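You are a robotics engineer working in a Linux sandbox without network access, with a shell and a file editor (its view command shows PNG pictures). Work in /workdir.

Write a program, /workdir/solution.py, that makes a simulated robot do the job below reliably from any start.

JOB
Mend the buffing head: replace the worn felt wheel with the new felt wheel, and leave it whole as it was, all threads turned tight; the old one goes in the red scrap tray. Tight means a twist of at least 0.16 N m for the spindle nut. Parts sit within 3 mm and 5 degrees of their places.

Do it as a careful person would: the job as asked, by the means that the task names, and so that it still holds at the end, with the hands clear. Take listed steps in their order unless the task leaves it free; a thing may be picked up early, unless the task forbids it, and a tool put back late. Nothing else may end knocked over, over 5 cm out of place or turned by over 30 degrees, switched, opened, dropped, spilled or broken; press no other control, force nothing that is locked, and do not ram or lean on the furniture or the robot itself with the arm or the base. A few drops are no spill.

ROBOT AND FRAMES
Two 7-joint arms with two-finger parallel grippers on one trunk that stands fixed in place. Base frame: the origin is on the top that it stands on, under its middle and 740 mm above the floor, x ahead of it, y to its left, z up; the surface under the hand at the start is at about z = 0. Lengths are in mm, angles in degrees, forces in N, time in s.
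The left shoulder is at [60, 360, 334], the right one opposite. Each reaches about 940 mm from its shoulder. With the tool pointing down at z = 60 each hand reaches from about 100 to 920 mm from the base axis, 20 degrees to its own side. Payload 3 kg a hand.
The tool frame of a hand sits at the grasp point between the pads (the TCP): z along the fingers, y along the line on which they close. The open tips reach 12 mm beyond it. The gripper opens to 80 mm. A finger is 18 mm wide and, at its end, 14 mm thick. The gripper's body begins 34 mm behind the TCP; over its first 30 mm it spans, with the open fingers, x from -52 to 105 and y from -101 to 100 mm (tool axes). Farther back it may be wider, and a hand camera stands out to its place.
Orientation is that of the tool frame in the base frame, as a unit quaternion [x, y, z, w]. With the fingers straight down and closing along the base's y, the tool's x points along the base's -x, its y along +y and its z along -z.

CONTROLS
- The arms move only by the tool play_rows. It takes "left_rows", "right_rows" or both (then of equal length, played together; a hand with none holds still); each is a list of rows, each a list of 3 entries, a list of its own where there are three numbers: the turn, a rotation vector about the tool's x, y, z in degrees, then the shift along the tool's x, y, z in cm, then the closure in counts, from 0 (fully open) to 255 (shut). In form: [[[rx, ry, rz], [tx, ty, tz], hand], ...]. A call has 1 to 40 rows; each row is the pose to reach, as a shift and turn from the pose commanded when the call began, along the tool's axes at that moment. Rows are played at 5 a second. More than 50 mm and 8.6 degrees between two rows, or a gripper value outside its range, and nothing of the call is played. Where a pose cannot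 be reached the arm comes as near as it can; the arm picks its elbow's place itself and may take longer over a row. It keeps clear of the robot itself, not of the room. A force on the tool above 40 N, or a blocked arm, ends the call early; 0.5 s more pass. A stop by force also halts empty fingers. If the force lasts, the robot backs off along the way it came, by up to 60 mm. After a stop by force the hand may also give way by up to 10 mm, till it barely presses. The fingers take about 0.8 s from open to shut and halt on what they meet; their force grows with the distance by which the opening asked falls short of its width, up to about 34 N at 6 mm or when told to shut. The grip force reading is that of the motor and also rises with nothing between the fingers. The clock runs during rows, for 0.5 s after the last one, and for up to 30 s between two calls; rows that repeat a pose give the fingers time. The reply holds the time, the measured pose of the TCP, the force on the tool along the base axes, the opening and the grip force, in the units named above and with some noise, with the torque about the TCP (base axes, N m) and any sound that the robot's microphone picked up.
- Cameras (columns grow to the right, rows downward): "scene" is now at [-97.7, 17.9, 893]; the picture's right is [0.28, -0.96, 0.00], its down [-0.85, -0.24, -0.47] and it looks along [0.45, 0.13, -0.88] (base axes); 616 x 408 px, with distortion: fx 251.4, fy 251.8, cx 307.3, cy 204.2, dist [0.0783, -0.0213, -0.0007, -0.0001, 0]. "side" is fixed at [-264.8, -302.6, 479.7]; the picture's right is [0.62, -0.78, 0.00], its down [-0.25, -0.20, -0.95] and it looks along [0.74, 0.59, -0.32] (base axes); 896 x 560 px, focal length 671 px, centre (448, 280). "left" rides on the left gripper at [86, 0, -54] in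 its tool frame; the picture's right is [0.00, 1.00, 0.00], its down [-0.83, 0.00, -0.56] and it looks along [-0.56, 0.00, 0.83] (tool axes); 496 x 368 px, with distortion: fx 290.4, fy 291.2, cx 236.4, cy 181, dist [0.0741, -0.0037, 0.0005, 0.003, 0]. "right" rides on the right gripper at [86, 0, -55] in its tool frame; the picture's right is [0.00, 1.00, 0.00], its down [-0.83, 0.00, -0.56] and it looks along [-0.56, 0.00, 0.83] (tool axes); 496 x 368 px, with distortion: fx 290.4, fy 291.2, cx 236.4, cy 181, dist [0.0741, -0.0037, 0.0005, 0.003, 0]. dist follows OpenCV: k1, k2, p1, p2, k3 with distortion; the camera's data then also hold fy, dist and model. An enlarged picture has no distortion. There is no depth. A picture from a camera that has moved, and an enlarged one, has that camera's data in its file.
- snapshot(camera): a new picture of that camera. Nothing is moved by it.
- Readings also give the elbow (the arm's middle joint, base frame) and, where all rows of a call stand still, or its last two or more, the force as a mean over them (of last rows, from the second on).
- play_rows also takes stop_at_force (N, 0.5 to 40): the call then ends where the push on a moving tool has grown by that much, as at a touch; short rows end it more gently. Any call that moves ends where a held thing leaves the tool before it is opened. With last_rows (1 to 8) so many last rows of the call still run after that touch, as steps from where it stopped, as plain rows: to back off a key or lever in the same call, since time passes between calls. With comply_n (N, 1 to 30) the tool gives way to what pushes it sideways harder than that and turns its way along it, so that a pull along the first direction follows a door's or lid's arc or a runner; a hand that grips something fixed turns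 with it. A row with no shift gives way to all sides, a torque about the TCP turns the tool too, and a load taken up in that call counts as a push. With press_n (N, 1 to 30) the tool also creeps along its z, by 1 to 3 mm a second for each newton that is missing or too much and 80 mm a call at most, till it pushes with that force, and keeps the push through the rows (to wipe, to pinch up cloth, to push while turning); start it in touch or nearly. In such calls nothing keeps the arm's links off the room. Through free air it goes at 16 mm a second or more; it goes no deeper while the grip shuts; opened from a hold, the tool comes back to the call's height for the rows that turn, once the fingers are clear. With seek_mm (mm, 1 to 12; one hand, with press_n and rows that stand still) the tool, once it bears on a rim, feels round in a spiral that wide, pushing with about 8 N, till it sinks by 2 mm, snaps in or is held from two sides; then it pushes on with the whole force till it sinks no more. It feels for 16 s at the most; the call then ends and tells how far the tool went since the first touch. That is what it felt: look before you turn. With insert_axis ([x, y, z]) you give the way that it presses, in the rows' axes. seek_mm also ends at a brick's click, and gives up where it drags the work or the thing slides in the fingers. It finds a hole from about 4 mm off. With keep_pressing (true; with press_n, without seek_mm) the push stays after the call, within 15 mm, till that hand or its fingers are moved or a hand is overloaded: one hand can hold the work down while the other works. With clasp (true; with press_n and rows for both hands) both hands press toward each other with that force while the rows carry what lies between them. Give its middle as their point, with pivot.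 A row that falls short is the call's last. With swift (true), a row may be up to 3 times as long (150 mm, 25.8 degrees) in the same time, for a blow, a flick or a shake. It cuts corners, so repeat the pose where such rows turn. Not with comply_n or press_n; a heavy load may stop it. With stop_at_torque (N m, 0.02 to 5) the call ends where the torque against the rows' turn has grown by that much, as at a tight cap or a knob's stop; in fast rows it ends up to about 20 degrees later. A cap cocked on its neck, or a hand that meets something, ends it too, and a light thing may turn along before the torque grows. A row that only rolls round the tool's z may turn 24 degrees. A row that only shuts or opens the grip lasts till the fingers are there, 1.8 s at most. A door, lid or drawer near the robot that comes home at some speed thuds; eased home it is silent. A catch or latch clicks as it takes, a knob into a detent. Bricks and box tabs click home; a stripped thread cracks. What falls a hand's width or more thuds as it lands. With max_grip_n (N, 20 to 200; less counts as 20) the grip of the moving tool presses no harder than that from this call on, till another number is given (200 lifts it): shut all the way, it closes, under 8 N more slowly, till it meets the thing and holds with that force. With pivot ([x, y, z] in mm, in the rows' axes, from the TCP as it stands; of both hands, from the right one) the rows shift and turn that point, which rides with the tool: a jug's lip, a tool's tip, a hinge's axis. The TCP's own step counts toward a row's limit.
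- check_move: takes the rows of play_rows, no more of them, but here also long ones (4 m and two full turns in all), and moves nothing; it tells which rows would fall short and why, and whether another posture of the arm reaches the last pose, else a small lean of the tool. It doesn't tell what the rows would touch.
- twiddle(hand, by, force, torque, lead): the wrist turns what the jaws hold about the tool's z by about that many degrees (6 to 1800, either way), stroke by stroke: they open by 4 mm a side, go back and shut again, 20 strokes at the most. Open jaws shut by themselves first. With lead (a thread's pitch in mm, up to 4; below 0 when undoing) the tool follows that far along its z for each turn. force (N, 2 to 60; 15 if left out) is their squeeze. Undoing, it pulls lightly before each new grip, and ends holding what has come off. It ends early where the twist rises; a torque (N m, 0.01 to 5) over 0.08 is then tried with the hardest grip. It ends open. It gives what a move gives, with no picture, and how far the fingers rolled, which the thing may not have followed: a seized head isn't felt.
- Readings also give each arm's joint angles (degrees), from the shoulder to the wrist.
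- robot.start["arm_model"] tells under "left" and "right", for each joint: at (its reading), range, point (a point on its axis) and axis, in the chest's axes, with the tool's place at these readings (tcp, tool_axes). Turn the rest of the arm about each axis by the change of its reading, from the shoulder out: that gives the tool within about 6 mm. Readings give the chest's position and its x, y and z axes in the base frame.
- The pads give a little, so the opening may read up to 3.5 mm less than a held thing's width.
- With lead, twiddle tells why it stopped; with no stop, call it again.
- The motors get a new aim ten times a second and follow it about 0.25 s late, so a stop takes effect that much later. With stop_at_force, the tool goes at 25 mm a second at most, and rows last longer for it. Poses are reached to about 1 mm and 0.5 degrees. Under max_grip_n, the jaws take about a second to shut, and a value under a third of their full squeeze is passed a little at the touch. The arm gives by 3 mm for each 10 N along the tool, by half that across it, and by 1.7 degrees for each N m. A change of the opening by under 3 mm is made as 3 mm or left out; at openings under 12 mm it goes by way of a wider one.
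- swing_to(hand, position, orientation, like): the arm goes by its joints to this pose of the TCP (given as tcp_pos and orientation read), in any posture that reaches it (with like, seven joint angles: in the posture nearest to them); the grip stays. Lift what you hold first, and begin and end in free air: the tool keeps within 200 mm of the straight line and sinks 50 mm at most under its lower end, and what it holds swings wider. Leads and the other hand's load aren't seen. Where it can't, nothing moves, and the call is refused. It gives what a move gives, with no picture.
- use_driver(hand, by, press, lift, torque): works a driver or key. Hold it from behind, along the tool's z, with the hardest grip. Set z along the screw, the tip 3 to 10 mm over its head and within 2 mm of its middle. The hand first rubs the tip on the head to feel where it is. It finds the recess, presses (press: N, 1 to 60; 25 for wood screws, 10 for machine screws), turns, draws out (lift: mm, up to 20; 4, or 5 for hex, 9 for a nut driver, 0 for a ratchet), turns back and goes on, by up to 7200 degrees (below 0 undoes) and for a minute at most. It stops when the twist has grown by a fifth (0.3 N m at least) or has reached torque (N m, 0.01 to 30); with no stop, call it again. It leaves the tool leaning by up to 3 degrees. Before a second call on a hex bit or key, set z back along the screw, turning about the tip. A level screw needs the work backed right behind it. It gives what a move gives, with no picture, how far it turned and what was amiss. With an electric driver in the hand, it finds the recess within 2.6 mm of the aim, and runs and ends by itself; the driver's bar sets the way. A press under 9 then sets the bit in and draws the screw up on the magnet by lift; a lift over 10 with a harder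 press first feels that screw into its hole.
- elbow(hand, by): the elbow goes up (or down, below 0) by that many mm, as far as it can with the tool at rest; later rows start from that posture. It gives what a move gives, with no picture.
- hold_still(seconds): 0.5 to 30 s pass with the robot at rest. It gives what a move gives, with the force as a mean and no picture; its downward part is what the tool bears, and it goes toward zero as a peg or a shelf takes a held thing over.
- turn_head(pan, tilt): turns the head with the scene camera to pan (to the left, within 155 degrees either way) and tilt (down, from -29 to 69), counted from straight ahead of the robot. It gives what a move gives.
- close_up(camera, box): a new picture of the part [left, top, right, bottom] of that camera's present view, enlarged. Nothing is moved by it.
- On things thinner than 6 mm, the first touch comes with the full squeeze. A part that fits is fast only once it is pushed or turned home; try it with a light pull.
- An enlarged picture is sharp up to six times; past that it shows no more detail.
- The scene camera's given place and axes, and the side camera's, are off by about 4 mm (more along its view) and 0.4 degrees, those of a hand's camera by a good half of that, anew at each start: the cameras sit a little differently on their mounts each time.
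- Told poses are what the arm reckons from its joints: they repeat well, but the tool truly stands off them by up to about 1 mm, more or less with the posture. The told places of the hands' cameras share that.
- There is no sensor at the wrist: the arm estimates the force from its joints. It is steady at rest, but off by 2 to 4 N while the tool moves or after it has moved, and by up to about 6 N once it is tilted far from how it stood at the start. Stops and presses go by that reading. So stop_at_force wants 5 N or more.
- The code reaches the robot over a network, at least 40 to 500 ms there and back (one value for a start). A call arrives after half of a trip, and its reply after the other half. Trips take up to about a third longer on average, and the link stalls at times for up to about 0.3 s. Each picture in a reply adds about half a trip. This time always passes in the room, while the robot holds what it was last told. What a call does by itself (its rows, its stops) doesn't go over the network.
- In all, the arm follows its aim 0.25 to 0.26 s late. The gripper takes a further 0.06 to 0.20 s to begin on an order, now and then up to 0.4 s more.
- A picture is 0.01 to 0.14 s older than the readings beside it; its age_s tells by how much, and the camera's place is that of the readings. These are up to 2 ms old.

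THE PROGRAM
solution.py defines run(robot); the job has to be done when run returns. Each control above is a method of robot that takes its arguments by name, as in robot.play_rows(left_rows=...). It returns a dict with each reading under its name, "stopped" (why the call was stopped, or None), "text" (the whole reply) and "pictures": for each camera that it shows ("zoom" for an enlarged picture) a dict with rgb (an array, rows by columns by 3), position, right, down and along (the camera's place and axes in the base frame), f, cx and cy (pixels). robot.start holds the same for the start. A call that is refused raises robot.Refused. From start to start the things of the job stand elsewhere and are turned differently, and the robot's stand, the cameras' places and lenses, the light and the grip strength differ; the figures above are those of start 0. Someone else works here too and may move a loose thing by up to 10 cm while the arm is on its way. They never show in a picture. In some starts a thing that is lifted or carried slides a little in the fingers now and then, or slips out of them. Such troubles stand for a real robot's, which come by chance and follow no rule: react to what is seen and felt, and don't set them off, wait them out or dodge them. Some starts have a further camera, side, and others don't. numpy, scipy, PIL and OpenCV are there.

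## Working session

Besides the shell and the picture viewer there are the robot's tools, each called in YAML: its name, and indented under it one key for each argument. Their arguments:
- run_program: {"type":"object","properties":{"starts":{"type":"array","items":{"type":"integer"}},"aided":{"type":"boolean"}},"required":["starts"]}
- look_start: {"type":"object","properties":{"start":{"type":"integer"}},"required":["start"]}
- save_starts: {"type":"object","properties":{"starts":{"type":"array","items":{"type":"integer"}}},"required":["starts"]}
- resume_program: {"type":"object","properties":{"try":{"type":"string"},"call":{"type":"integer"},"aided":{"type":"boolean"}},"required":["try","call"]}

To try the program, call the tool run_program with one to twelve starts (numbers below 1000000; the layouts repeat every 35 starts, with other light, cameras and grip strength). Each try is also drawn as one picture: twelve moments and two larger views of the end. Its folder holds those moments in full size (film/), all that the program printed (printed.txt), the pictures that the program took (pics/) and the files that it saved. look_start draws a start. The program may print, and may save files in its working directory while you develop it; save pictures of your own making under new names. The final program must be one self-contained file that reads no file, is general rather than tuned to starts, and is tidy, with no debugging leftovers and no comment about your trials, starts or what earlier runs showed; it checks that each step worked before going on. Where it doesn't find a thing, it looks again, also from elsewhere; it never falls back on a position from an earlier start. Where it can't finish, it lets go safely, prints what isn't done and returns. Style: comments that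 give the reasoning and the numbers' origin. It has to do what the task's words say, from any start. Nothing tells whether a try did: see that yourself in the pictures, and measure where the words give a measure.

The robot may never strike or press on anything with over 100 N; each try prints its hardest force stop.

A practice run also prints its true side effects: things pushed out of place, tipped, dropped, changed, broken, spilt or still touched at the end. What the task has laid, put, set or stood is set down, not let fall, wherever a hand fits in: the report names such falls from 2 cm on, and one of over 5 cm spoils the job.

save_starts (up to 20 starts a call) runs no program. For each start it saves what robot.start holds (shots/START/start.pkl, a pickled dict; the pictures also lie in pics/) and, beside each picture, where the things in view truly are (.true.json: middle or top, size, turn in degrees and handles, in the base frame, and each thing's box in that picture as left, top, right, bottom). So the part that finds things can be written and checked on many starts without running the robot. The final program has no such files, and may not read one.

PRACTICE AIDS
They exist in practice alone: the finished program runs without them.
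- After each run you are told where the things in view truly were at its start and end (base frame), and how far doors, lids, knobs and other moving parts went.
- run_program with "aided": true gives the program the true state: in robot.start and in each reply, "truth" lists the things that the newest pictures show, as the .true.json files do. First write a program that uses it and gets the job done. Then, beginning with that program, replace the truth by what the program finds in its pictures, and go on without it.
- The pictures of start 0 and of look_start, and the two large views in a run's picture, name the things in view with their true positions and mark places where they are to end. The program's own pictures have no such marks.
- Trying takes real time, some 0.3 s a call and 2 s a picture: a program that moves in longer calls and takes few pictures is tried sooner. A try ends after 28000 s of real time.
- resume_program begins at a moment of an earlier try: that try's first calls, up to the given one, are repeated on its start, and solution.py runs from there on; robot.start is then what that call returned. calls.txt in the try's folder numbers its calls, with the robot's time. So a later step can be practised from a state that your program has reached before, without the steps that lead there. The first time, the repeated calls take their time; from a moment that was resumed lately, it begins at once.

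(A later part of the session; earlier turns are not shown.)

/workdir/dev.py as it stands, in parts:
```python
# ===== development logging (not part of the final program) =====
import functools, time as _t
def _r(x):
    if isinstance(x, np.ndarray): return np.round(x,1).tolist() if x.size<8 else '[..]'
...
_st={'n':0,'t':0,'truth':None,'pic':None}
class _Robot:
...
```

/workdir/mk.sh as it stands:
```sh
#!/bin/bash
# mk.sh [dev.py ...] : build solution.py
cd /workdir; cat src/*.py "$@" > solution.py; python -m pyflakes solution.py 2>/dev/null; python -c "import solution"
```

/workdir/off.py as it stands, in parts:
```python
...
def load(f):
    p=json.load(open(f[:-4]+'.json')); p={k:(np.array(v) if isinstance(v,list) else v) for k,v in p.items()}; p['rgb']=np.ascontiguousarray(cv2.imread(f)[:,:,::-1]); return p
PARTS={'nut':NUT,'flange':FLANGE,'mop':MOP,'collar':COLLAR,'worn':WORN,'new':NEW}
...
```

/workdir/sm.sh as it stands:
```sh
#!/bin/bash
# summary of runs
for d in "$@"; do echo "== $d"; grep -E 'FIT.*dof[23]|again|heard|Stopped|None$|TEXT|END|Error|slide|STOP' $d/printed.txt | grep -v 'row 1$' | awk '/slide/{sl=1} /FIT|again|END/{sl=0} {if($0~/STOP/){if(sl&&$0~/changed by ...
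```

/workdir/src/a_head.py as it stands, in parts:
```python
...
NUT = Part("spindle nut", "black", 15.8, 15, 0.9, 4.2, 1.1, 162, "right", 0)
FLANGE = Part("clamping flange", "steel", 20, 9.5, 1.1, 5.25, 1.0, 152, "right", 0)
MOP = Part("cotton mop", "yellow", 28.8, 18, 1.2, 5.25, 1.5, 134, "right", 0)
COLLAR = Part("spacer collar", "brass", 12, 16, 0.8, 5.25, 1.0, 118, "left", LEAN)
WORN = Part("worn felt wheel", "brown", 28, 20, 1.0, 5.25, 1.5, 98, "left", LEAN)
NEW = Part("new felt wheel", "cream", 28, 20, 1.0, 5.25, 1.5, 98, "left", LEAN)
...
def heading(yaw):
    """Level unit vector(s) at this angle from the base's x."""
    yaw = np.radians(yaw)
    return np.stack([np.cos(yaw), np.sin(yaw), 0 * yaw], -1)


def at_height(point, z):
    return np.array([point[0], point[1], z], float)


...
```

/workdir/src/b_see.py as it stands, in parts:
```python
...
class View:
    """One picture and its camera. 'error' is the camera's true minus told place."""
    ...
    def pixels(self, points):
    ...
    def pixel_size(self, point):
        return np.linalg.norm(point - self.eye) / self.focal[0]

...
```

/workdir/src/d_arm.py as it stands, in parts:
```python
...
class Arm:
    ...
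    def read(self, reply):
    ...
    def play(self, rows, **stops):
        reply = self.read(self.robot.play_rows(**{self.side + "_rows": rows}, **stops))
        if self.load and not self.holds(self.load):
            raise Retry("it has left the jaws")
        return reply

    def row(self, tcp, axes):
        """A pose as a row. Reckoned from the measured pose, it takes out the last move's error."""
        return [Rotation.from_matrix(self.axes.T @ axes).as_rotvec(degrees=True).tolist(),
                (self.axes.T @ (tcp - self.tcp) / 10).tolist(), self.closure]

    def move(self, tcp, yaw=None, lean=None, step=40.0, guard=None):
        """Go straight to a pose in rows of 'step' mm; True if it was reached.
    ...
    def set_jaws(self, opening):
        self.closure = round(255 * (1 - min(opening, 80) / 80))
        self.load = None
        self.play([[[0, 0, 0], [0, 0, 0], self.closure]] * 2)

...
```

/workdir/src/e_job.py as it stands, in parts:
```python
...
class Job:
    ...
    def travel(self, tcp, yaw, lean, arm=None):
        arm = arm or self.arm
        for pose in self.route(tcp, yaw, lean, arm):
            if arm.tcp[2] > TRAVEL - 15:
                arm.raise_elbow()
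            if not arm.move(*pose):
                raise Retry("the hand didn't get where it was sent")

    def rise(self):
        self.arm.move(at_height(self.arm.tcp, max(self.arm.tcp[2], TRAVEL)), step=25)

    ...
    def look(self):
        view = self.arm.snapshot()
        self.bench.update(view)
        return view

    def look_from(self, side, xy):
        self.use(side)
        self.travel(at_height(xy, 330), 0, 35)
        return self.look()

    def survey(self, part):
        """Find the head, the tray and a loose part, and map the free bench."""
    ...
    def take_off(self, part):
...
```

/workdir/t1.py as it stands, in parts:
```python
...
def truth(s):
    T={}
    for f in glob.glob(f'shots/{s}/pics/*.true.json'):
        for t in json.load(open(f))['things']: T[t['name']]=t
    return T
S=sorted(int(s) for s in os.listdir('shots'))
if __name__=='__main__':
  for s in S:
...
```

View /workdir/v/a.png

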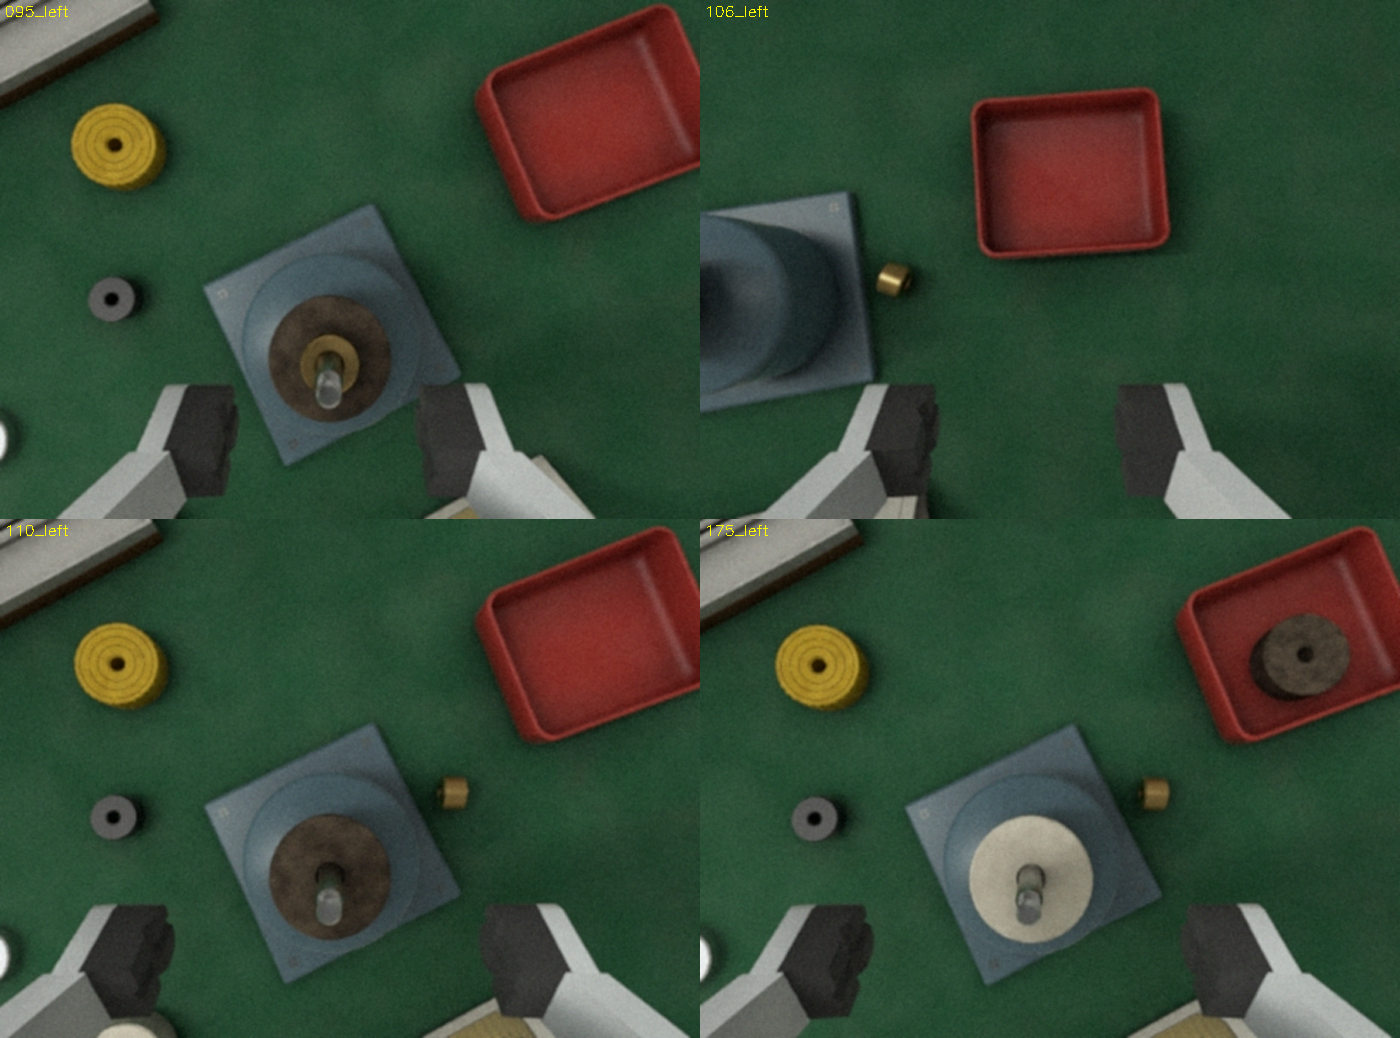

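```bash
cd /workdir && python - <<'E'
import json
d=json.load(open('shots/0/pics/000_scene.true.json'))
print(json.dumps(d)[:1500])
E
grep -B6 -A6 'left the jaws' runs/016_start428/printed.txt | cut -c1-200; grep -h -B3 'left the jaws' runs/015_start*/printed.txt | cut -c1-160; grep -n truth runs/016_start247/printed.txt | tail -3 | cut -c1-200; ls runs/016_start247/pics | grep -c true
```

```text
{"time_s": 0.0, "things": [{"name": "new felt wheel", "centre": [278.0, 64.0, 10.0], "size": [56.0, 56.0, 20.0], "yaw": 58.0, "tilt": 0, "foot_top_z": [0.0, 20.0], "box": [315, 217, 330, 233]}, {"name": "spacer collar", "centre": [365.0, 210.0, 126.0], "size": [24.0, 24.0, 16.0], "yaw": -90.0, "tilt": 0, "foot_top_z": [118.0, 134.0]}, {"name": "cotton mop", "centre": [365.0, 210.0, 143.0], "size": [58.0, 58.0, 18.0], "yaw": -90.0, "tilt": 0, "foot_top_z": [134.0, 152.0], "box": [283, 171, 299, 186]}, {"name": "clamping flange", "centre": [365.0, 210.0, 157.0], "size": [40.0, 40.0, 9.0], "yaw": -90.0, "tilt": 0, "foot_top_z": [152.0, 161.0], "box": [285, 172, 296, 181]}, {"name": "spindle nut", "centre": [365.0, 210.0, 169.0], "size": [32.0, 32.0, 15.0], "yaw": -90.0, "tilt": 0, "foot_top_z": [162.0, 177.0], "box": [286, 169, 295, 179]}, {"name": "worn felt wheel", "centre": [365.0, 210.0, 108.0], "size": [56.0, 56.0, 20.0], "yaw": -90.0, "tilt": 0, "foot_top_z": [98.0, 118.0], "box": [284, 182, 300, 191]}, {"name": "red scrap tray", "top": [309.0, 380.0, 4.0], "size": [124.0, 104.0], "yaw": -57.0}, {"name": "buffing head leaflet", "centre": [586.0, 186.0, 133.0], "size": [420.0, 193.0, 265.0], "yaw": -100.0, "tilt": 0, "foot_top_z": [0.0, 265.0], "box": [260, 80, 378, 191]}]}
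   #49   r move [364.8, 209.4, 206.0] -> err [-0.4, -0.3, -0.6] yaw 61.7 lean 0.1 F [0.3, 0.6, -1.9] w 39.0  
#49 t=249 park ['flange', 'right', 0]
   #50 choose ['right', 0.06, 'flange'] -> [[420.0, 60.0, 0.0], -10.62]
   #51   r move [364.4, 209.1, 215.0] -> err [-0.1, -0.1, 0.1] yaw 61.7 lean 0.1 F [0.7, 0.5, -1.2] w 39.0  [48, 24, 16, 104, -8, 53, 5]
      #52 STOP stopped in row 11 (right hand): the held thing left the tool; the commanded pose is now the measured one
      #52 TEXT heard: thud
clamping flange: it has left the jaws; trying again
#52 t=253 free_hand ['flange']
   #54   r move [419.1, 65.0, 215.0] -> err [0.0, 0.2, 0.5] yaw -8.4 lean 0.6 F [1.2, -0.8, 0.0] w 59.7  
   #55 look: tray [[283.1, 433.1], 91.27] {'new': [324.0, -20.5, 0.0], 'nut': [251.6, 105.8, 0.0], 'flange': [409.5, 69.0, 0.0]}
#55 t=256 take_off ['flange']
#55 t=256 take_off ['mop']
   #56   r move [365.1, 208.7, 215.0] -> err [-0.0, -0.5, -0.9] yaw 62.0 lean -0.0 F [1.0, -0.9, -1.3] w 59.7  [46, 25, 17, 104, -9, 53, 6]
   #215 grip w 31.2 F [-1.5, 0.9, 0.0] tcp [181.7, 109.3, 14.1]
      #216 STOP stopped in row 9 (right hand): the held thing left the tool; the commanded pose is now the measured one
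      #216 TEXT heard: thud
spindle nut: it has left the jaws; trying again
--
   #84 grip w 23.0 F [0.3, -0.2, -3.8] tcp [366.3, 209.2, 134.9]
#84 t=297 slide [205.0, 3]
      #85 STOP stopped in row 13 (left hand): the held thing left the tool; the commanded pose is now the measured one
spacer collar: it has left the jaws; trying again
--
   #129   l move [331.9, -27.1, 17.0] -> err [-0.2, 0.1, -0.2] yaw -54.7 lean 38.1 F [-1.1, 2.4, -5.7] w 76.1  
   #130 grip w 53.6 F [-1.1, 2.5, -5.6] tcp [331.6, -27.0, 16.8]
      #131 STOP stopped in row 5 (left hand): the held thing left the tool; the commanded pose is now the measured one
new felt wheel: it has left the jaws; trying again
--
   #184 grip w 57.0 F [-1.2, -0.1, -0.3] tcp [445.4, -84.2, 13.6]
      #185 STOP stopped in row 9 (right hand): the held thing left the tool; the commanded pose is now the measured one
      #185 TEXT heard: thud
cotton mop: it has left the jaws; trying again
158:   #138 FIT new dof2 from [467.4, 467.3, 20.0] -> [468.0, 467.6, 20.0] pitch 0.0 contrast 0.83 shows True | truth ([468.0, 467.0, 10.0], 0)
165:   #144 FIT new dof3 from [364.2, 210.3, 218.0] -> [363.8, 210.2, 218.1] pitch -0.7 contrast 0.69 shows True | truth ([364.0, 210.0, 208.0], 0)
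172:   #152 FIT new dof1 from [363.9, 210.3, 157.8] -> [363.9, 210.3, 123.1] pitch 0.0 contrast 0.56 shows True | truth ([365.0, 210.0, 108.0], 0)
0
```

```bash
cd /workdir && python - <<'E'
s=open('dev.py').read()
s=s.replace("import functools, time as _t\n","import functools, time as _t, builtins\n_logf=open('log.txt','w') if __name__!='solution' or not __import__('os').path.exists('/workdir/mk.sh') or __import__('os').getcwd()!='/workdir' else None\ndef print(*a):\n    t=' '.join(map(str,a))\n    if _logf: _logf.write(t+'\\n'); _logf.flush()\n    if t[:1] not in ' #': builtins.print(t)\n")
open('dev.py','w').write(s)
E
sed -i 's#\$d/printed.txt#$d/log.txt#' sm.sh
cat > drop1.py <<'E'

# ===== experiment: drop each part in mid-carry, then picture where it lies =====
import pickle
def run(robot):
    robot=_Robot(robot); job=Job(robot); rng=np.random.default_rng(int(abs(robot.start['pictures']['scene']['position'][0])*1000))
    data=[]; truth={}
    def note():
        for x in _st['truth'] or []: truth[x['name']]=x
    def drop(part,*a):
        arm=job.arm
        ang=rng.uniform(-170,-60) if arm.side=='right' else rng.uniform(60,190)
        goal=at_height(job.bench.head,215)+rng.uniform(150,190)*heading(ang)
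        arm.move(at_height(arm.tcp,215))
        n=5; k=rng.integers(0,3)
        rows=[arm.row(arm.tcp+(goal-arm.tcp)*(i+1)/n,arm.axes) for i in range(n)]
        arm.closure=0; arm.load=None
        for r in rows[k:]: r[2]=0
        arm.play(rows); robot.hold_still(seconds=2)
        truth.pop(part.name,None)
        views=[]
        def shot(v):
            note(); views.append(dict(rgb=v.rgb.astype(np.uint8),eye=v.eye,axes=v.axes,focal=v.focal,centre=v.centre,dist=v.dist,clear=v.clear>0.5))
        shot(job.look())
        for lk in (("left",(400,330)),("right",(330,-40))):
            if part.name not in truth or lk[0]==arm.side: shot(job.look_from(*lk))
        t=truth.get(part.name)
        print('DROP',part.name,k,t and (t['centre'],t['tilt'],t['yaw']))
        if t and t['centre'][2]>-20:
            c=np.array(t['centre'])
            for dy in (-50,50):
                try:
                    job.travel(at_height(c+[10,dy,0],225),0,35); shot(job.look())
                except Retry as e: print('retry',e)
        data.append(dict(part=part.name,truth=dict(truth),views=views,head=job.bench.head,tray=job.bench.tray,loose={p.name:b for p,b in job.bench.loose.items()}))
        pickle.dump(data,open('drops.pkl','wb'))
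        return True
    job.park=drop; job.scrap=lambda: drop(WORN); job.find=lambda p: None
    job.survey(NEW)
    for part in (NUT,FLANGE,MOP,COLLAR,WORN):
        try: job.take_off(part)
        except Retry as e:
            print('retry',e); job.arm.set_jaws(80); job.rise()
            try: job.take_off(part)
            except Retry as e: print('retry',e); return
E
./mk.sh dev.py drop1.py; ls log.txt
```

```text
ls: cannot access 'log.txt': No such file or directory
```

run_program:
  starts: [536,572,608,644,680,716,753,789,825,864,900,936]
  aided: true

```text
start 536: the program ran to its end; ended at 371 s after 118 calls; force stops 0; side effects: buff worn was dropped, not set down; picture: runs/017_start536/film.png
truly, at the start (base frame, mm): new felt wheel middle [352.0, 33.0, 10.0], turned -46.0 degrees; spacer collar middle [365.0, 210.0, 126.0], turned -90.0 degrees; cotton mop middle [365.0, 210.0, 143.0], turned -90.0 degrees; clamping flange middle [365.0, 210.0, 157.0], turned -90.0 degrees; spindle nut middle [365.0, 210.0, 169.0], turned -90.0 degrees; worn felt wheel middle [365.0, 210.0, 108.0], turned -90.0 degrees; red scrap tray top [369.0, 454.0, 4.0], turned -71.0 degrees; buffing head leaflet middle [588.0, 333.0, 133.0], turned -92.0 degrees; red scrap tray middle [369.0, 454.0, 15.0], turned -71.0 degrees
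truly, at the end (base frame, mm): new felt wheel middle [352.0, 27.0, 10.0], turned -43.0 degrees; spacer collar middle [311.0, 313.0, 8.0], turned -89.0 degrees; cotton mop middle [353.0, 86.0, 9.0], turned 75.0 degrees; clamping flange middle [413.0, -22.0, 5.0], turned 88.0 degrees; spindle nut middle [305.0, 159.0, 16.0], turned 32.0 degrees; worn felt wheel middle [350.0, 298.0, 28.0], turned -171.0 degrees; red scrap tray top [369.0, 454.0, 4.0], turned -71.0 degrees; red scrap tray middle [369.0, 454.0, 15.0], turned -71.0 degrees; buffing head leaflet middle [588.0, 333.0, 133.0], turned -92.0 degrees; sunglasses leaflet middle [629.0, -480.0, 133.0], turned -90.0 degrees; display cradle middle [85.0, 115.0, 11.0], turned -85.0 degrees; lens rest middle [355.0, -680.0, 12.0], turned -90.0 degrees; black sunglass front middle [355.0, -265.0, 24.0], turned -90.0 degrees; brown sunglass front middle [429.0, -265.0, 24.0], turned -90.0 degrees
DROP spindle nut 1 ([305.0, 159.0, 16.0], 0, 32.0)
DROP clamping flange 0 ([413.0, -22.0, 5.0], 180, 88.0)
DROP cotton mop 1 ([353.0, 86.0, 9.0], 180, 75.0)
DROP spacer collar 2 ([311.0, 313.0, 8.0], 0, -89.0)
DROP worn felt wheel 1 ([350.0, 298.0, 28.0], 90, -171.0)

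start 572: the program ran to its end; ended at 373 s after 116 calls; force stops 0; side effects: buff worn was dropped, not set down; picture: runs/017_start572/film.png
truly, at the start (base frame, mm): new felt wheel middle [358.0, 83.0, 10.0], turned -39.0 degrees; spacer collar middle [365.0, 210.0, 126.0], turned -90.0 degrees; cotton mop middle [365.0, 210.0, 143.0], turned -90.0 degrees; clamping flange middle [365.0, 210.0, 157.0], turned -90.0 degrees; spindle nut middle [365.0, 210.0, 169.0], turned -90.0 degrees; worn felt wheel middle [365.0, 210.0, 108.0], turned -90.0 degrees; red scrap tray top [337.0, 400.0, 4.0], turned -68.0 degrees; buffing head leaflet middle [572.0, 255.0, 133.0], turned -83.0 degrees; red scrap tray middle [337.0, 400.0, 15.0], turned -68.0 degrees
truly, at the end (base frame, mm): new felt wheel middle [358.0, 83.0, 10.0], turned -39.0 degrees; spacer collar middle [320.0, 296.0, 8.0], turned -89.0 degrees; cotton mop middle [354.0, 89.0, 29.0], turned 113.0 degrees; clamping flange middle [379.0, 30.0, 5.0], turned -98.0 degrees; spindle nut middle [127.0, 48.0, 8.0], turned 180.0 degrees; worn felt wheel middle [347.0, 310.0, 20.0], turned 143.0 degrees; red scrap tray top [334.0, 407.0, 4.0], turned -71.0 degrees; red scrap tray middle [334.0, 407.0, 15.0], turned -71.0 degrees; buffing head leaflet middle [572.0, 255.0, 133.0], turned -83.0 degrees; sunglasses leaflet middle [629.0, -480.0, 133.0], turned -90.0 degrees; display cradle middle [77.0, 114.0, 11.0], turned -91.0 degrees; lens rest middle [355.0, -680.0, 12.0], turned -90.0 degrees; black sunglass front middle [355.0, -265.0, 24.0], turned -90.0 degrees; brown sunglass front middle [429.0, -265.0, 24.0], turned -90.0 degrees
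DROP spindle nut 1 ([127.0, 48.0, 8.0], 180, 180.0)
DROP clamping flange 0 ([379.0, 30.0, 5.0], 0, -98.0)
DROP cotton mop 1 ([354.0, 89.0, 29.0], 180, 113.0)
DROP spacer collar 2 ([320.0, 296.0, 8.0], 0, -90.0)
DROP worn felt wheel 1 ([347.0, 310.0, 20.0], 159, 143.0)

start 608: the program ran to its end; ended at 364 s after 120 calls; force stops 0; side effects: buff worn was dropped, not set down; picture: runs/017_start608/film.png
truly, at the start (base frame, mm): new felt wheel middle [258.0, 49.0, 10.0], turned 144.0 degrees; spacer collar middle [365.0, 210.0, 126.0], turned -90.0 degrees; cotton mop middle [365.0, 210.0, 143.0], turned -90.0 degrees; clamping flange middle [365.0, 210.0, 157.0], turned -90.0 degrees; spindle nut middle [365.0, 210.0, 169.0], turned -90.0 degrees; worn felt wheel middle [365.0, 210.0, 108.0], turned -90.0 degrees; red scrap tray top [384.0, 393.0, 4.0], turned -100.0 degrees; buffing head leaflet middle [601.0, 285.0, 133.0], turned -84.0 degrees; red scrap tray middle [384.0, 393.0, 15.0], turned -100.0 degrees; brown sunglass front middle [429.0, -265.0, 24.0], turned -90.0 degrees
truly, at the end (base frame, mm): new felt wheel middle [258.0, 49.0, 10.0], turned 144.0 degrees; spacer collar middle [277.0, 240.0, 8.0], turned -90.0 degrees; cotton mop middle [441.0, -145.0, 29.0], turned 90.0 degrees; clamping flange middle [286.0, 131.0, 9.0], turned -37.0 degrees; spindle nut middle [353.0, 127.0, 12.0], turned 19.0 degrees; worn felt wheel middle [365.0, 210.0, 108.0], turned -93.0 degrees; red scrap tray top [384.0, 393.0, 4.0], turned -100.0 degrees; red scrap tray middle [384.0, 393.0, 15.0], turned -100.0 degrees; buffing head leaflet middle [601.0, 285.0, 133.0], turned -84.0 degrees; display cradle middle [85.0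, 115.0, 11.0], turned -85.0 degrees; sunglasses leaflet middle [629.0, -480.0, 133.0], turned -90.0 degrees; lens rest middle [355.0, -680.0, 12.0], turned -90.0 degrees; brown sunglass front middle [429.0, -267.0, 24.0], turned -90.0 degrees; black sunglass front middle [355.0, -265.0, 24.0], turned -90.0 degrees
DROP spindle nut 1 ([353.0, 127.0, 12.0], 17, 19.0)
DROP clamping flange 1 ([286.0, 131.0, 9.0], 15, -37.0)
DROP cotton mop 0 ([441.0, -145.0, 29.0], 90, 90.0)
DROP spacer collar 2 ([277.0, 240.0, 8.0], 0, -90.0)
DROP worn felt wheel 0 ([365.0, 210.0, 108.0], 0, -93.0)

start 644: the program ran to its end; ended at 389 s after 124 calls; force stops 0; side effects: buff worn was dropped, not set down; picture: runs/017_start644/film.png
truly, at the start (base frame, mm): new felt wheel middle [303.0, 4.0, 10.0], turned 34.0 degrees; spacer collar middle [365.0, 210.0, 126.0], turned -90.0 degrees; cotton mop middle [365.0, 210.0, 143.0], turned -90.0 degrees; clamping flange middle [365.0, 210.0, 157.0], turned -90.0 degrees; spindle nut middle [365.0, 210.0, 169.0], turned -90.0 degrees; worn felt wheel middle [365.0, 210.0, 108.0], turned -90.0 degrees; red scrap tray top [314.0, 407.0, 4.0], turned -80.0 degrees; buffing head leaflet middle [552.0, 139.0, 133.0], turned -101.0 degrees; red scrap tray middle [314.0, 407.0, 15.0], turned -80.0 degrees
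truly, at the end (base frame, mm): new felt wheel middle [303.0, 4.0, 10.0], turned 34.0 degrees; spacer collar middle [396.0, 362.0, 12.0], turned -55.0 degrees; cotton mop middle [266.0, 106.0, 9.0], turned -83.0 degrees; clamping flange middle [410.0, 87.0, 5.0], turned -67.0 degrees; spindle nut middle [376.0, 104.0, 8.0], turned 18.0 degrees; worn felt wheel middle [275.0, 293.0, 14.0], turned -83.0 degrees; red scrap tray top [298.0, 484.0, 4.0], turned -45.0 degrees; red scrap tray middle [298.0, 484.0, 15.0], turned -45.0 degrees; buffing head leaflet middle [552.0, 139.0, 133.0], turned -101.0 degrees; display cradle middle [85.0, 115.0, 11.0], turned -85.0 degrees; sunglasses leaflet middle [629.0, -480.0, 133.0], turned -90.0 degrees; lens rest middle [355.0, -680.0, 12.0], turned -90.0 degrees; black sunglass front middle [355.0, -265.0, 24.0], turned -90.0 degrees; brown sunglass front middle [429.0, -265.0, 24.0], turned -90.0 degrees
DROP spindle nut 2 ([377.0, 108.0, 8.0], 0, 29.0)
DROP clamping flange 1 ([410.0, 87.0, 5.0], 0, -67.0)
DROP cotton mop 0 ([266.0, 106.0, 9.0], 0, -83.0)
DROP spacer collar 0 ([396.0, 362.0, 12.0], 90, -55.0)
DROP worn felt wheel 0 ([275.0, 293.0, 14.0], 9, -83.0)

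start 680: the program ran to its end; ended at 357 s after 118 calls; force stops 0; side effects: buff worn was dropped, not set down; picture: runs/017_start680/film.png
truly, at the start (base frame, mm): new felt wheel middle [301.0, 86.0, 10.0], turned -136.0 degrees; spacer collar middle [365.0, 210.0, 126.0], turned -90.0 degrees; cotton mop middle [365.0, 210.0, 143.0], turned -90.0 degrees; clamping flange middle [365.0, 210.0, 157.0], turned -90.0 degrees; spindle nut middle [365.0, 210.0, 169.0], turned -90.0 degrees; worn felt wheel middle [365.0, 210.0, 108.0], turned -90.0 degrees; red scrap tray top [364.0, 399.0, 4.0], turned -105.0 degrees; buffing head leaflet middle [601.0, 292.0, 133.0], turned -83.0 degrees
truly, at the end (base frame, mm): new felt wheel middle [301.0, 86.0, 10.0], turned -136.0 degrees; spacer collar middle [260.0, 197.0, 8.0], turned 55.0 degrees; cotton mop middle [414.0, 80.0, 9.0], turned -54.0 degrees; clamping flange middle [315.0, 126.0, 19.0], turned 86.0 degrees; spindle nut middle [360.0, -48.0, 8.0], turned -6.0 degrees; worn felt wheel middle [212.0, 195.0, 10.0], turned -128.0 degrees; red scrap tray top [364.0, 399.0, 4.0], turned -105.0 degrees; display cradle middle [85.0, 115.0, 11.0], turned -85.0 degrees; red scrap tray middle [364.0, 399.0, 15.0], turned -105.0 degrees; sunglasses leaflet middle [629.0, -480.0, 133.0], turned -90.0 degrees; buffing head leaflet middle [601.0, 292.0, 133.0], turned -83.0 degrees; lens rest middle [355.0, -680.0, 12.0], turned -90.0 degrees; black sunglass front middle [355.0, -265.0, 24.0], turned -90.0 degrees; brown sunglass front middle [429.0, -265.0, 24.0], turned -90.0 degrees
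DROP spindle nut 1 ([360.0, -48.0, 8.0], 180, -6.0)
DROP clamping flange 1 ([315.0, 126.0, 19.0], 159, 86.0)
DROP cotton mop 0 ([414.0, 80.0, 9.0], 0, -54.0)
DROP spacer collar 2 ([260.0, 197.0, 8.0], 180, 55.0)
DROP worn felt wheel 0 ([212.0, 195.0, 10.0], 0, -128.0)

start 716: the program ran to its end; ended at 310 s after 78 calls; force stops 0; side effects: none; picture: runs/017_start716/film.png
truly, at the start (base frame, mm): new felt wheel middle [327.0, 69.0, 10.0], turned 103.0 degrees; spacer collar middle [365.0, 210.0, 126.0], turned -90.0 degrees; cotton mop middle [365.0, 210.0, 143.0], turned -90.0 degrees; clamping flange middle [365.0, 210.0, 157.0], turned -90.0 degrees; spindle nut middle [365.0, 210.0, 169.0], turned -90.0 degrees; worn felt wheel middle [365.0, 210.0, 108.0], turned -90.0 degrees; red scrap tray top [355.0, 417.0, 4.0], turned -82.0 degrees; buffing head leaflet middle [581.0, 252.0, 133.0], turned -101.0 degrees
truly, at the end (base frame, mm): new felt wheel middle [327.0, 69.0, 10.0], turned 103.0 degrees; spacer collar middle [365.0, 210.0, 126.0], turned -90.0 degrees; cotton mop middle [365.0, 210.0, 143.0], turned -90.0 degrees; clamping flange middle [365.0, 210.0, 157.0], turned -90.0 degrees; spindle nut middle [430.0, -153.0, 8.0], turned 14.0 degrees; worn felt wheel middle [365.0, 210.0, 108.0], turned -90.0 degrees; red scrap tray top [355.0, 417.0, 4.0], turned -82.0 degrees; buffing head leaflet middle [581.0, 252.0, 133.0], turned -101.0 degrees; red scrap tray middle [355.0, 417.0, 15.0], turned -82.0 degrees; display cradle middle [85.0, 115.0, 11.0], turned -85.0 degrees; sunglasses leaflet middle [629.0, -480.0, 133.0], turned -90.0 degrees; lens rest middle [355.0, -680.0, 12.0], turned -90.0 degrees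; black sunglass front middle [355.0, -265.0, 24.0], turned -90.0 degrees; brown sunglass front middle [435.0, -258.0, 24.0], turned -91.0 degrees
DROP spindle nut 1 ([430.0, -153.0, 8.0], 0, 14.0)
DROP clamping flange 0 ([365.0, 210.0, 157.0], 0, -90.0)
retry it isn't to be seen on the spindle
retry it isn't to be seen on the spindle

start 753: the program ran to its end; ended at 296 s after 73 calls; force stops 0; side effects: buff nut on the floor; picture: runs/017_start753/film.png
truly, at the start (base frame, mm): new felt wheel middle [270.0, 72.0, 10.0], turned 11.0 degrees; spacer collar middle [365.0, 210.0, 126.0], turned -90.0 degrees; cotton mop middle [365.0, 210.0, 143.0], turned -90.0 degrees; clamping flange middle [365.0, 210.0, 157.0], turned -90.0 degrees; spindle nut middle [365.0, 210.0, 169.0], turned -90.0 degrees; worn felt wheel middle [365.0, 210.0, 108.0], turned -90.0 degrees; red scrap tray top [350.0, 425.0, 4.0], turned -118.0 degrees; buffing head leaflet middle [615.0, 108.0, 133.0], turned -90.0 degrees
truly, at the end (base frame, mm): new felt wheel middle [270.0, 72.0, 10.0], turned 11.0 degrees; spacer collar middle [365.0, 210.0, 126.0], turned -90.0 degrees; cotton mop middle [365.0, 210.0, 143.0], turned -90.0 degrees; clamping flange middle [365.0, 210.0, 157.0], turned -90.0 degrees; spindle nut middle [-1713.0, -834.0, -724.0], turned 17.0 degrees; worn felt wheel middle [365.0, 210.0, 108.0], turned -90.0 degrees; red scrap tray top [350.0, 425.0, 4.0], turned -118.0 degrees; buffing head leaflet middle [615.0, 108.0, 133.0], turned -90.0 degrees; red scrap tray middle [350.0, 425.0, 15.0], turned -118.0 degrees; display cradle middle [85.0, 115.0, 11.0], turned -85.0 degrees; sunglasses leaflet middle [629.0, -480.0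, 133.0], turned -90.0 degrees; lens rest middle [355.0, -680.0, 12.0], turned -90.0 degrees; black sunglass front middle [355.0, -265.0, 24.0], turned -90.0 degrees; brown sunglass front middle [429.0, -265.0, 24.0], turned -90.0 degrees
DROP spindle nut 0 ([-1713.0, -834.0, -724.0], 90, 17.0)
DROP clamping flange 0 ([365.0, 210.0, 157.0], 0, -90.0)
retry it isn't to be seen on the spindle
retry it isn't to be seen on the spindle

start 789: the program ran to its end; ended at 348 s after 116 calls; force stops 0; side effects: buff worn was dropped, not set down; picture: runs/017_start789/film.png
truly, at the start (base frame, mm): new felt wheel middle [310.0, 66.0, 10.0], turned 135.0 degrees; spacer collar middle [365.0, 210.0, 126.0], turned -90.0 degrees; cotton mop middle [365.0, 210.0, 143.0], turned -90.0 degrees; clamping flange middle [365.0, 210.0, 157.0], turned -90.0 degrees; spindle nut middle [365.0, 210.0, 169.0], turned -90.0 degrees; worn felt wheel middle [365.0, 210.0, 108.0], turned -90.0 degrees; red scrap tray top [370.0, 423.0, 4.0], turned -60.0 degrees; buffing head leaflet middle [588.0, 240.0, 133.0], turned -89.0 degrees; red scrap tray middle [370.0, 423.0, 15.0], turned -60.0 degrees
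truly, at the end (base frame, mm): new felt wheel middle [310.0, 66.0, 10.0], turned 135.0 degrees; spacer collar middle [340.0, 295.0, 12.0], turned -172.0 degrees; cotton mop middle [260.0, 152.0, 9.0], turned -92.0 degrees; clamping flange middle [298.0, -27.0, 5.0], turned -108.0 degrees; spindle nut middle [307.0, 166.0, 16.0], turned 33.0 degrees; worn felt wheel middle [243.0, 225.0, 10.0], turned -106.0 degrees; red scrap tray top [370.0, 423.0, 4.0], turned -60.0 degrees; red scrap tray middle [370.0, 423.0, 15.0], turned -60.0 degrees; display cradle middle [85.0, 115.0, 11.0], turned -85.0 degrees; buffing head leaflet middle [588.0, 240.0, 133.0], turned -89.0 degrees; sunglasses leaflet middle [629.0, -480.0, 133.0], turned -90.0 degrees; lens rest middle [355.0, -680.0, 12.0], turned -90.0 degrees; black sunglass front middle [355.0, -265.0, 24.0], turned -90.0 degrees; brown sunglass front middle [429.0, -265.0, 24.0], turned -90.0 degrees
DROP spindle nut 1 ([303.0, 167.0, 16.0], 0, 27.0)
DROP clamping flange 0 ([298.0, -27.0, 5.0], 0, -108.0)
DROP cotton mop 0 ([260.0, 152.0, 9.0], 180, -92.0)
DROP spacer collar 1 ([340.0, 295.0, 12.0], 90, -172.0)
DROP worn felt wheel 1 ([243.0, 225.0, 10.0], 180, -106.0)

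start 825: the program ran to its end; ended at 373 s after 111 calls; force stops 0; side effects: none; picture: runs/017_start825/film.png
truly, at the start (base frame, mm): new felt wheel middle [258.0, 92.0, 10.0], turned 155.0 degrees; spacer collar middle [365.0, 210.0, 126.0], turned -90.0 degrees; cotton mop middle [365.0, 210.0, 143.0], turned -90.0 degrees; clamping flange middle [365.0, 210.0, 157.0], turned -90.0 degrees; spindle nut middle [365.0, 210.0, 169.0], turned -90.0 degrees; worn felt wheel middle [365.0, 210.0, 108.0], turned -90.0 degrees; red scrap tray top [368.0, 428.0, 4.0], turned -80.0 degrees; buffing head leaflet middle [573.0, 129.0, 133.0], turned -95.0 degrees; red scrap tray middle [368.0, 428.0, 15.0], turned -80.0 degrees
truly, at the end (base frame, mm): new felt wheel middle [258.0, 92.0, 10.0], turned 155.0 degrees; spacer collar middle [361.0, 212.0, 177.0], turned -98.0 degrees; cotton mop middle [239.0, 135.0, 20.0], turned -75.0 degrees; clamping flange middle [361.0, 128.0, 9.0], turned -65.0 degrees; spindle nut middle [440.0, 93.0, 8.0], turned 33.0 degrees; worn felt wheel middle [365.0, 210.0, 108.0], turned -90.0 degrees; red scrap tray top [368.0, 428.0, 4.0], turned -80.0 degrees; buffing head leaflet middle [573.0, 129.0, 133.0], turned -95.0 degrees; red scrap tray middle [368.0, 428.0, 15.0], turned -80.0 degrees; display cradle middle [85.0, 115.0, 11.0], turned -85.0 degrees; sunglasses leaflet middle [629.0, -480.0, 133.0], turned -90.0 degrees; lens rest middle [355.0, -680.0, 12.0], turned -90.0 degrees; black sunglass front middle [355.0, -265.0, 24.0], turned -90.0 degrees; brown sunglass front middle [429.0, -265.0, 24.0], turned -90.0 degrees
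DROP spindle nut 2 ([440.0, 93.0, 8.0], 0, 33.0)
DROP clamping flange 1 ([361.0, 128.0, 9.0], 15, -65.0)
DROP cotton mop 0 ([239.0, 135.0, 20.0], 25, -75.0)
DROP spacer collar 0 ([361.0, 212.0, 177.0], 42, -98.0)

start 864: the program ran to its end; ended at 343 s after 114 calls; force stops 0; side effects: buff worn was dropped, not set down; picture: runs/017_start864/film.png
truly, at the start (base frame, mm): new felt wheel middle [263.0, 58.0, 10.0], turned -138.0 degrees; spacer collar middle [365.0, 210.0, 126.0], turned -90.0 degrees; cotton mop middle [365.0, 210.0, 143.0], turned -90.0 degrees; clamping flange middle [365.0, 210.0, 157.0], turned -90.0 degrees; spindle nut middle [365.0, 210.0, 169.0], turned -90.0 degrees; worn felt wheel middle [365.0, 210.0, 108.0], turned -90.0 degrees; red scrap tray top [287.0, 384.0, 4.0], turned -115.0 degrees; buffing head leaflet middle [558.0, 291.0, 133.0], turned -78.0 degrees
truly, at the end (base frame, mm): new felt wheel middle [261.0, 55.0, 10.0], turned -136.0 degrees; spacer collar middle [300.0, 239.0, 16.0], turned -90.0 degrees; cotton mop middle [312.0, 119.0, 14.0], turned -92.0 degrees; clamping flange middle [263.0, 107.0, 5.0], turned 154.0 degrees; spindle nut middle [157.0, 181.0, 8.0], turned 15.0 degrees; worn felt wheel middle [267.0, 248.0, 22.0], turned -92.0 degrees; red scrap tray top [287.0, 384.0, 4.0], turned -115.0 degrees; red scrap tray middle [287.0, 384.0, 15.0], turned -115.0 degrees; buffing head leaflet middle [558.0, 291.0, 133.0], turned -78.0 degrees; display cradle middle [85.0, 115.0, 11.0], turned -85.0 degrees; sunglasses leaflet middle [629.0, -480.0, 133.0], turned -90.0 degrees; lens rest middle [355.0, -680.0, 12.0], turned -90.0 degrees; black sunglass front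 middle [355.0, -265.0, 24.0], turned -90.0 degrees; brown sunglass front middle [429.0, -265.0, 24.0], turned -90.0 degrees
DROP spindle nut 1 ([157.0, 181.0, 8.0], 0, 15.0)
retry the hand didn't get where it was sent
DROP clamping flange 0 ([263.0, 107.0, 5.0], 0, 154.0)
DROP cotton mop 0 ([312.0, 119.0, 14.0], 9, -92.0)
DROP spacer collar 1 ([300.0, 239.0, 16.0], 0, -90.0)
DROP worn felt wheel 2 ([267.0, 248.0, 22.0], 30, -92.0)

start 900: the program ran to its end; ended at 375 s after 118 calls; force stops 0; side effects: buff worn was dropped, not set down; picture: runs/017_start900/film.png
truly, at the start (base frame, mm): new felt wheel middle [213.0, -53.0, 10.0], turned 28.0 degrees; spacer collar middle [365.0, 210.0, 126.0], turned -90.0 degrees; cotton mop middle [365.0, 210.0, 143.0], turned -90.0 degrees; clamping flange middle [365.0, 210.0, 157.0], turned -90.0 degrees; spindle nut middle [365.0, 210.0, 169.0], turned -90.0 degrees; worn felt wheel middle [365.0, 210.0, 108.0], turned -90.0 degrees; red scrap tray top [324.0, 429.0, 4.0], turned -111.0 degrees; buffing head leaflet middle [574.0, 246.0, 133.0], turned -77.0 degrees
truly, at the end (base frame, mm): new felt wheel middle [213.0, -53.0, 10.0], turned 28.0 degrees; spacer collar middle [142.0, 342.0, 12.0], turned 178.0 degrees; cotton mop middle [386.0, 84.0, 9.0], turned 111.0 degrees; clamping flange middle [263.0, 158.0, 5.0], turned -90.0 degrees; spindle nut middle [263.0, -71.0, 8.0], turned 107.0 degrees; worn felt wheel middle [384.0, 354.0, 24.0], turned -86.0 degrees; red scrap tray top [329.0, 452.0, 4.0], turned -105.0 degrees; red scrap tray middle [329.0, 452.0, 15.0], turned -105.0 degrees; buffing head leaflet middle [574.0, 246.0, 133.0], turned -77.0 degrees;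 sunglasses leaflet middle [629.0, -480.0, 133.0], turned -90.0 degrees; lens rest middle [355.0, -680.0, 12.0], turned -90.0 degrees; black sunglass front middle [355.0, -265.0, 24.0], turned -90.0 degrees; brown sunglass front middle [429.0, -265.0, 24.0], turned -90.0 degrees
DROP spindle nut 1 ([263.0, -71.0, 8.0], 0, 107.0)
DROP clamping flange 2 ([263.0, 158.0, 5.0], 0, -90.0)
DROP cotton mop 1 ([386.0, 84.0, 9.0], 180, 111.0)
DROP spacer collar 2 ([142.0, 342.0, 12.0], 90, 179.0)
retry the hand didn't get where it was sent
retry the hand didn't get where it was sent
DROP worn felt wheel 0 ([384.0, 354.0, 24.0], 33, -86.0)

start 936: the program ran to its end; ended at 356 s after 116 calls; force stops 0; side effects: buff worn was dropped, not set down; picture: runs/017_start936/film.png
truly, at the start (base frame, mm): new felt wheel middle [347.0, 92.0, 10.0], turned -33.0 degrees; spacer collar middle [365.0, 210.0, 126.0], turned -90.0 degrees; cotton mop middle [365.0, 210.0, 143.0], turned -90.0 degrees; clamping flange middle [365.0, 210.0, 157.0], turned -90.0 degrees; spindle nut middle [365.0, 210.0, 169.0], turned -90.0 degrees; worn felt wheel middle [365.0, 210.0, 108.0], turned -90.0 degrees; red scrap tray top [370.0, 414.0, 4.0], turned -83.0 degrees; buffing head leaflet middle [574.0, 230.0, 133.0], turned -94.0 degrees
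truly, at the end (base frame, mm): new felt wheel middle [347.0, 92.0, 10.0], turned -33.0 degrees; spacer collar middle [273.0, 224.0, 8.0], turned -90.0 degrees; cotton mop middle [328.0, 130.0, 25.0], turned -91.0 degrees; clamping flange middle [258.0, 113.0, 5.0], turned -26.0 degrees; spindle nut middle [251.0, 65.0, 8.0], turned -135.0 degrees; worn felt wheel middle [286.0, 298.0, 15.0], turned 175.0 degrees; red scrap tray top [370.0, 414.0, 4.0], turned -83.0 degrees; red scrap tray middle [370.0, 414.0, 15.0], turned -83.0 degrees; buffing head leaflet middle [574.0, 230.0, 133.0], turned -94.0 degrees; display cradle middle [85.0, 115.0, 11.0], turned -85.0 degrees; sunglasses leaflet middle [629.0, -480.0, 133.0], turned -90.0 degrees; lens rest middle [355.0, -680.0, 12.0], turned -90.0 degrees; black sunglass front middle [355.0, -265.0, 24.0], turned -90.0 degrees; brown sunglass front middle [429.0, -265.0, 24.0], turned -90.0 degrees
DROP spindle nut 0 ([251.0, 65.0, 8.0], 0, -135.0)
DROP clamping flange 2 ([258.0, 113.0, 5.0], 180, -26.0)
DROP cotton mop 2 ([328.0, 130.0, 25.0], 17, -91.0)
DROP spacer collar 0 ([273.0, 224.0, 8.0], 0, -90.0)
DROP worn felt wheel 1 ([286.0, 298.0, 15.0], 170, 175.0)
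```

```bash
cd /workdir; cat > dr.py <<'E'
from off import *
NAMES={p.name:p for p in PARTS.values()}
def mkview(d):
    v=View(dict(rgb=d['rgb'],position=d['eye'],right=d['axes'][0],down=d['axes'][1],along=d['axes'][2],f=d['focal'][0],fy=d['focal'][1],cx=d['centre'][0],cy=d['centre'][1],dist=d['dist']))
    v.clear=d['clear'].astype(np.float32); return v
def drops(pat='runs/017_*'):
    for f in sorted(glob.glob(pat+'/drops.pkl')):
        for d in pickle.load(open(f,'rb')):
            d['id']=f.split('start')[1].split('/')[0]+' '+[k for k,p in PARTS.items() if p.name==d['part']][0]; d['P']=NAMES[d['part']]; d['t']=d['truth'].get(d['part'])
            if d['t'] and -20<d['t']['centre'][2]: yield d
def crop(v,c,half=55,size=160,im=None):
    u,w=v.pixels(np.array(c,float)); r=half/v.pixel_size(np.array(c,float)); s=size/2/r
    M=np.array([[s,0,size/2-s*u],[0,s,size/2-s*w]]); 
    return cv2.warpAffine((255*(v.rgb/255)**.7).astype(np.uint8)[:,:,::-1].copy() if im is None else im,M,(size,size),flags=cv2.INTER_CUBIC),M
def sheet(ims,cols,out):
    while len(ims)%cols: ims.append(0*ims[0])
    cv2.imwrite(out,np.vstack([np.hstack(ims[i:i+cols]) for i in range(0,len(ims),cols)]))
if __name__=='__main__':
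    ims=[]
    for d in drops():
        if d['t']['tilt']==0 and d['t']['foot_top_z'][0]<1 and d['P'] not in (NUT,FLANGE): continue
        im,_=crop(mkview(d['views'][-1]),d['t']['centre'],size=180); cv2.putText(im,'%s %s'%(d['id'],d['t']['tilt']),(2,12),0,.45,(0,255,255),1); ims.append(im)
    sheet(ims,9,'v/a.png')
E
python dr.py
```

```text
(no output)
```

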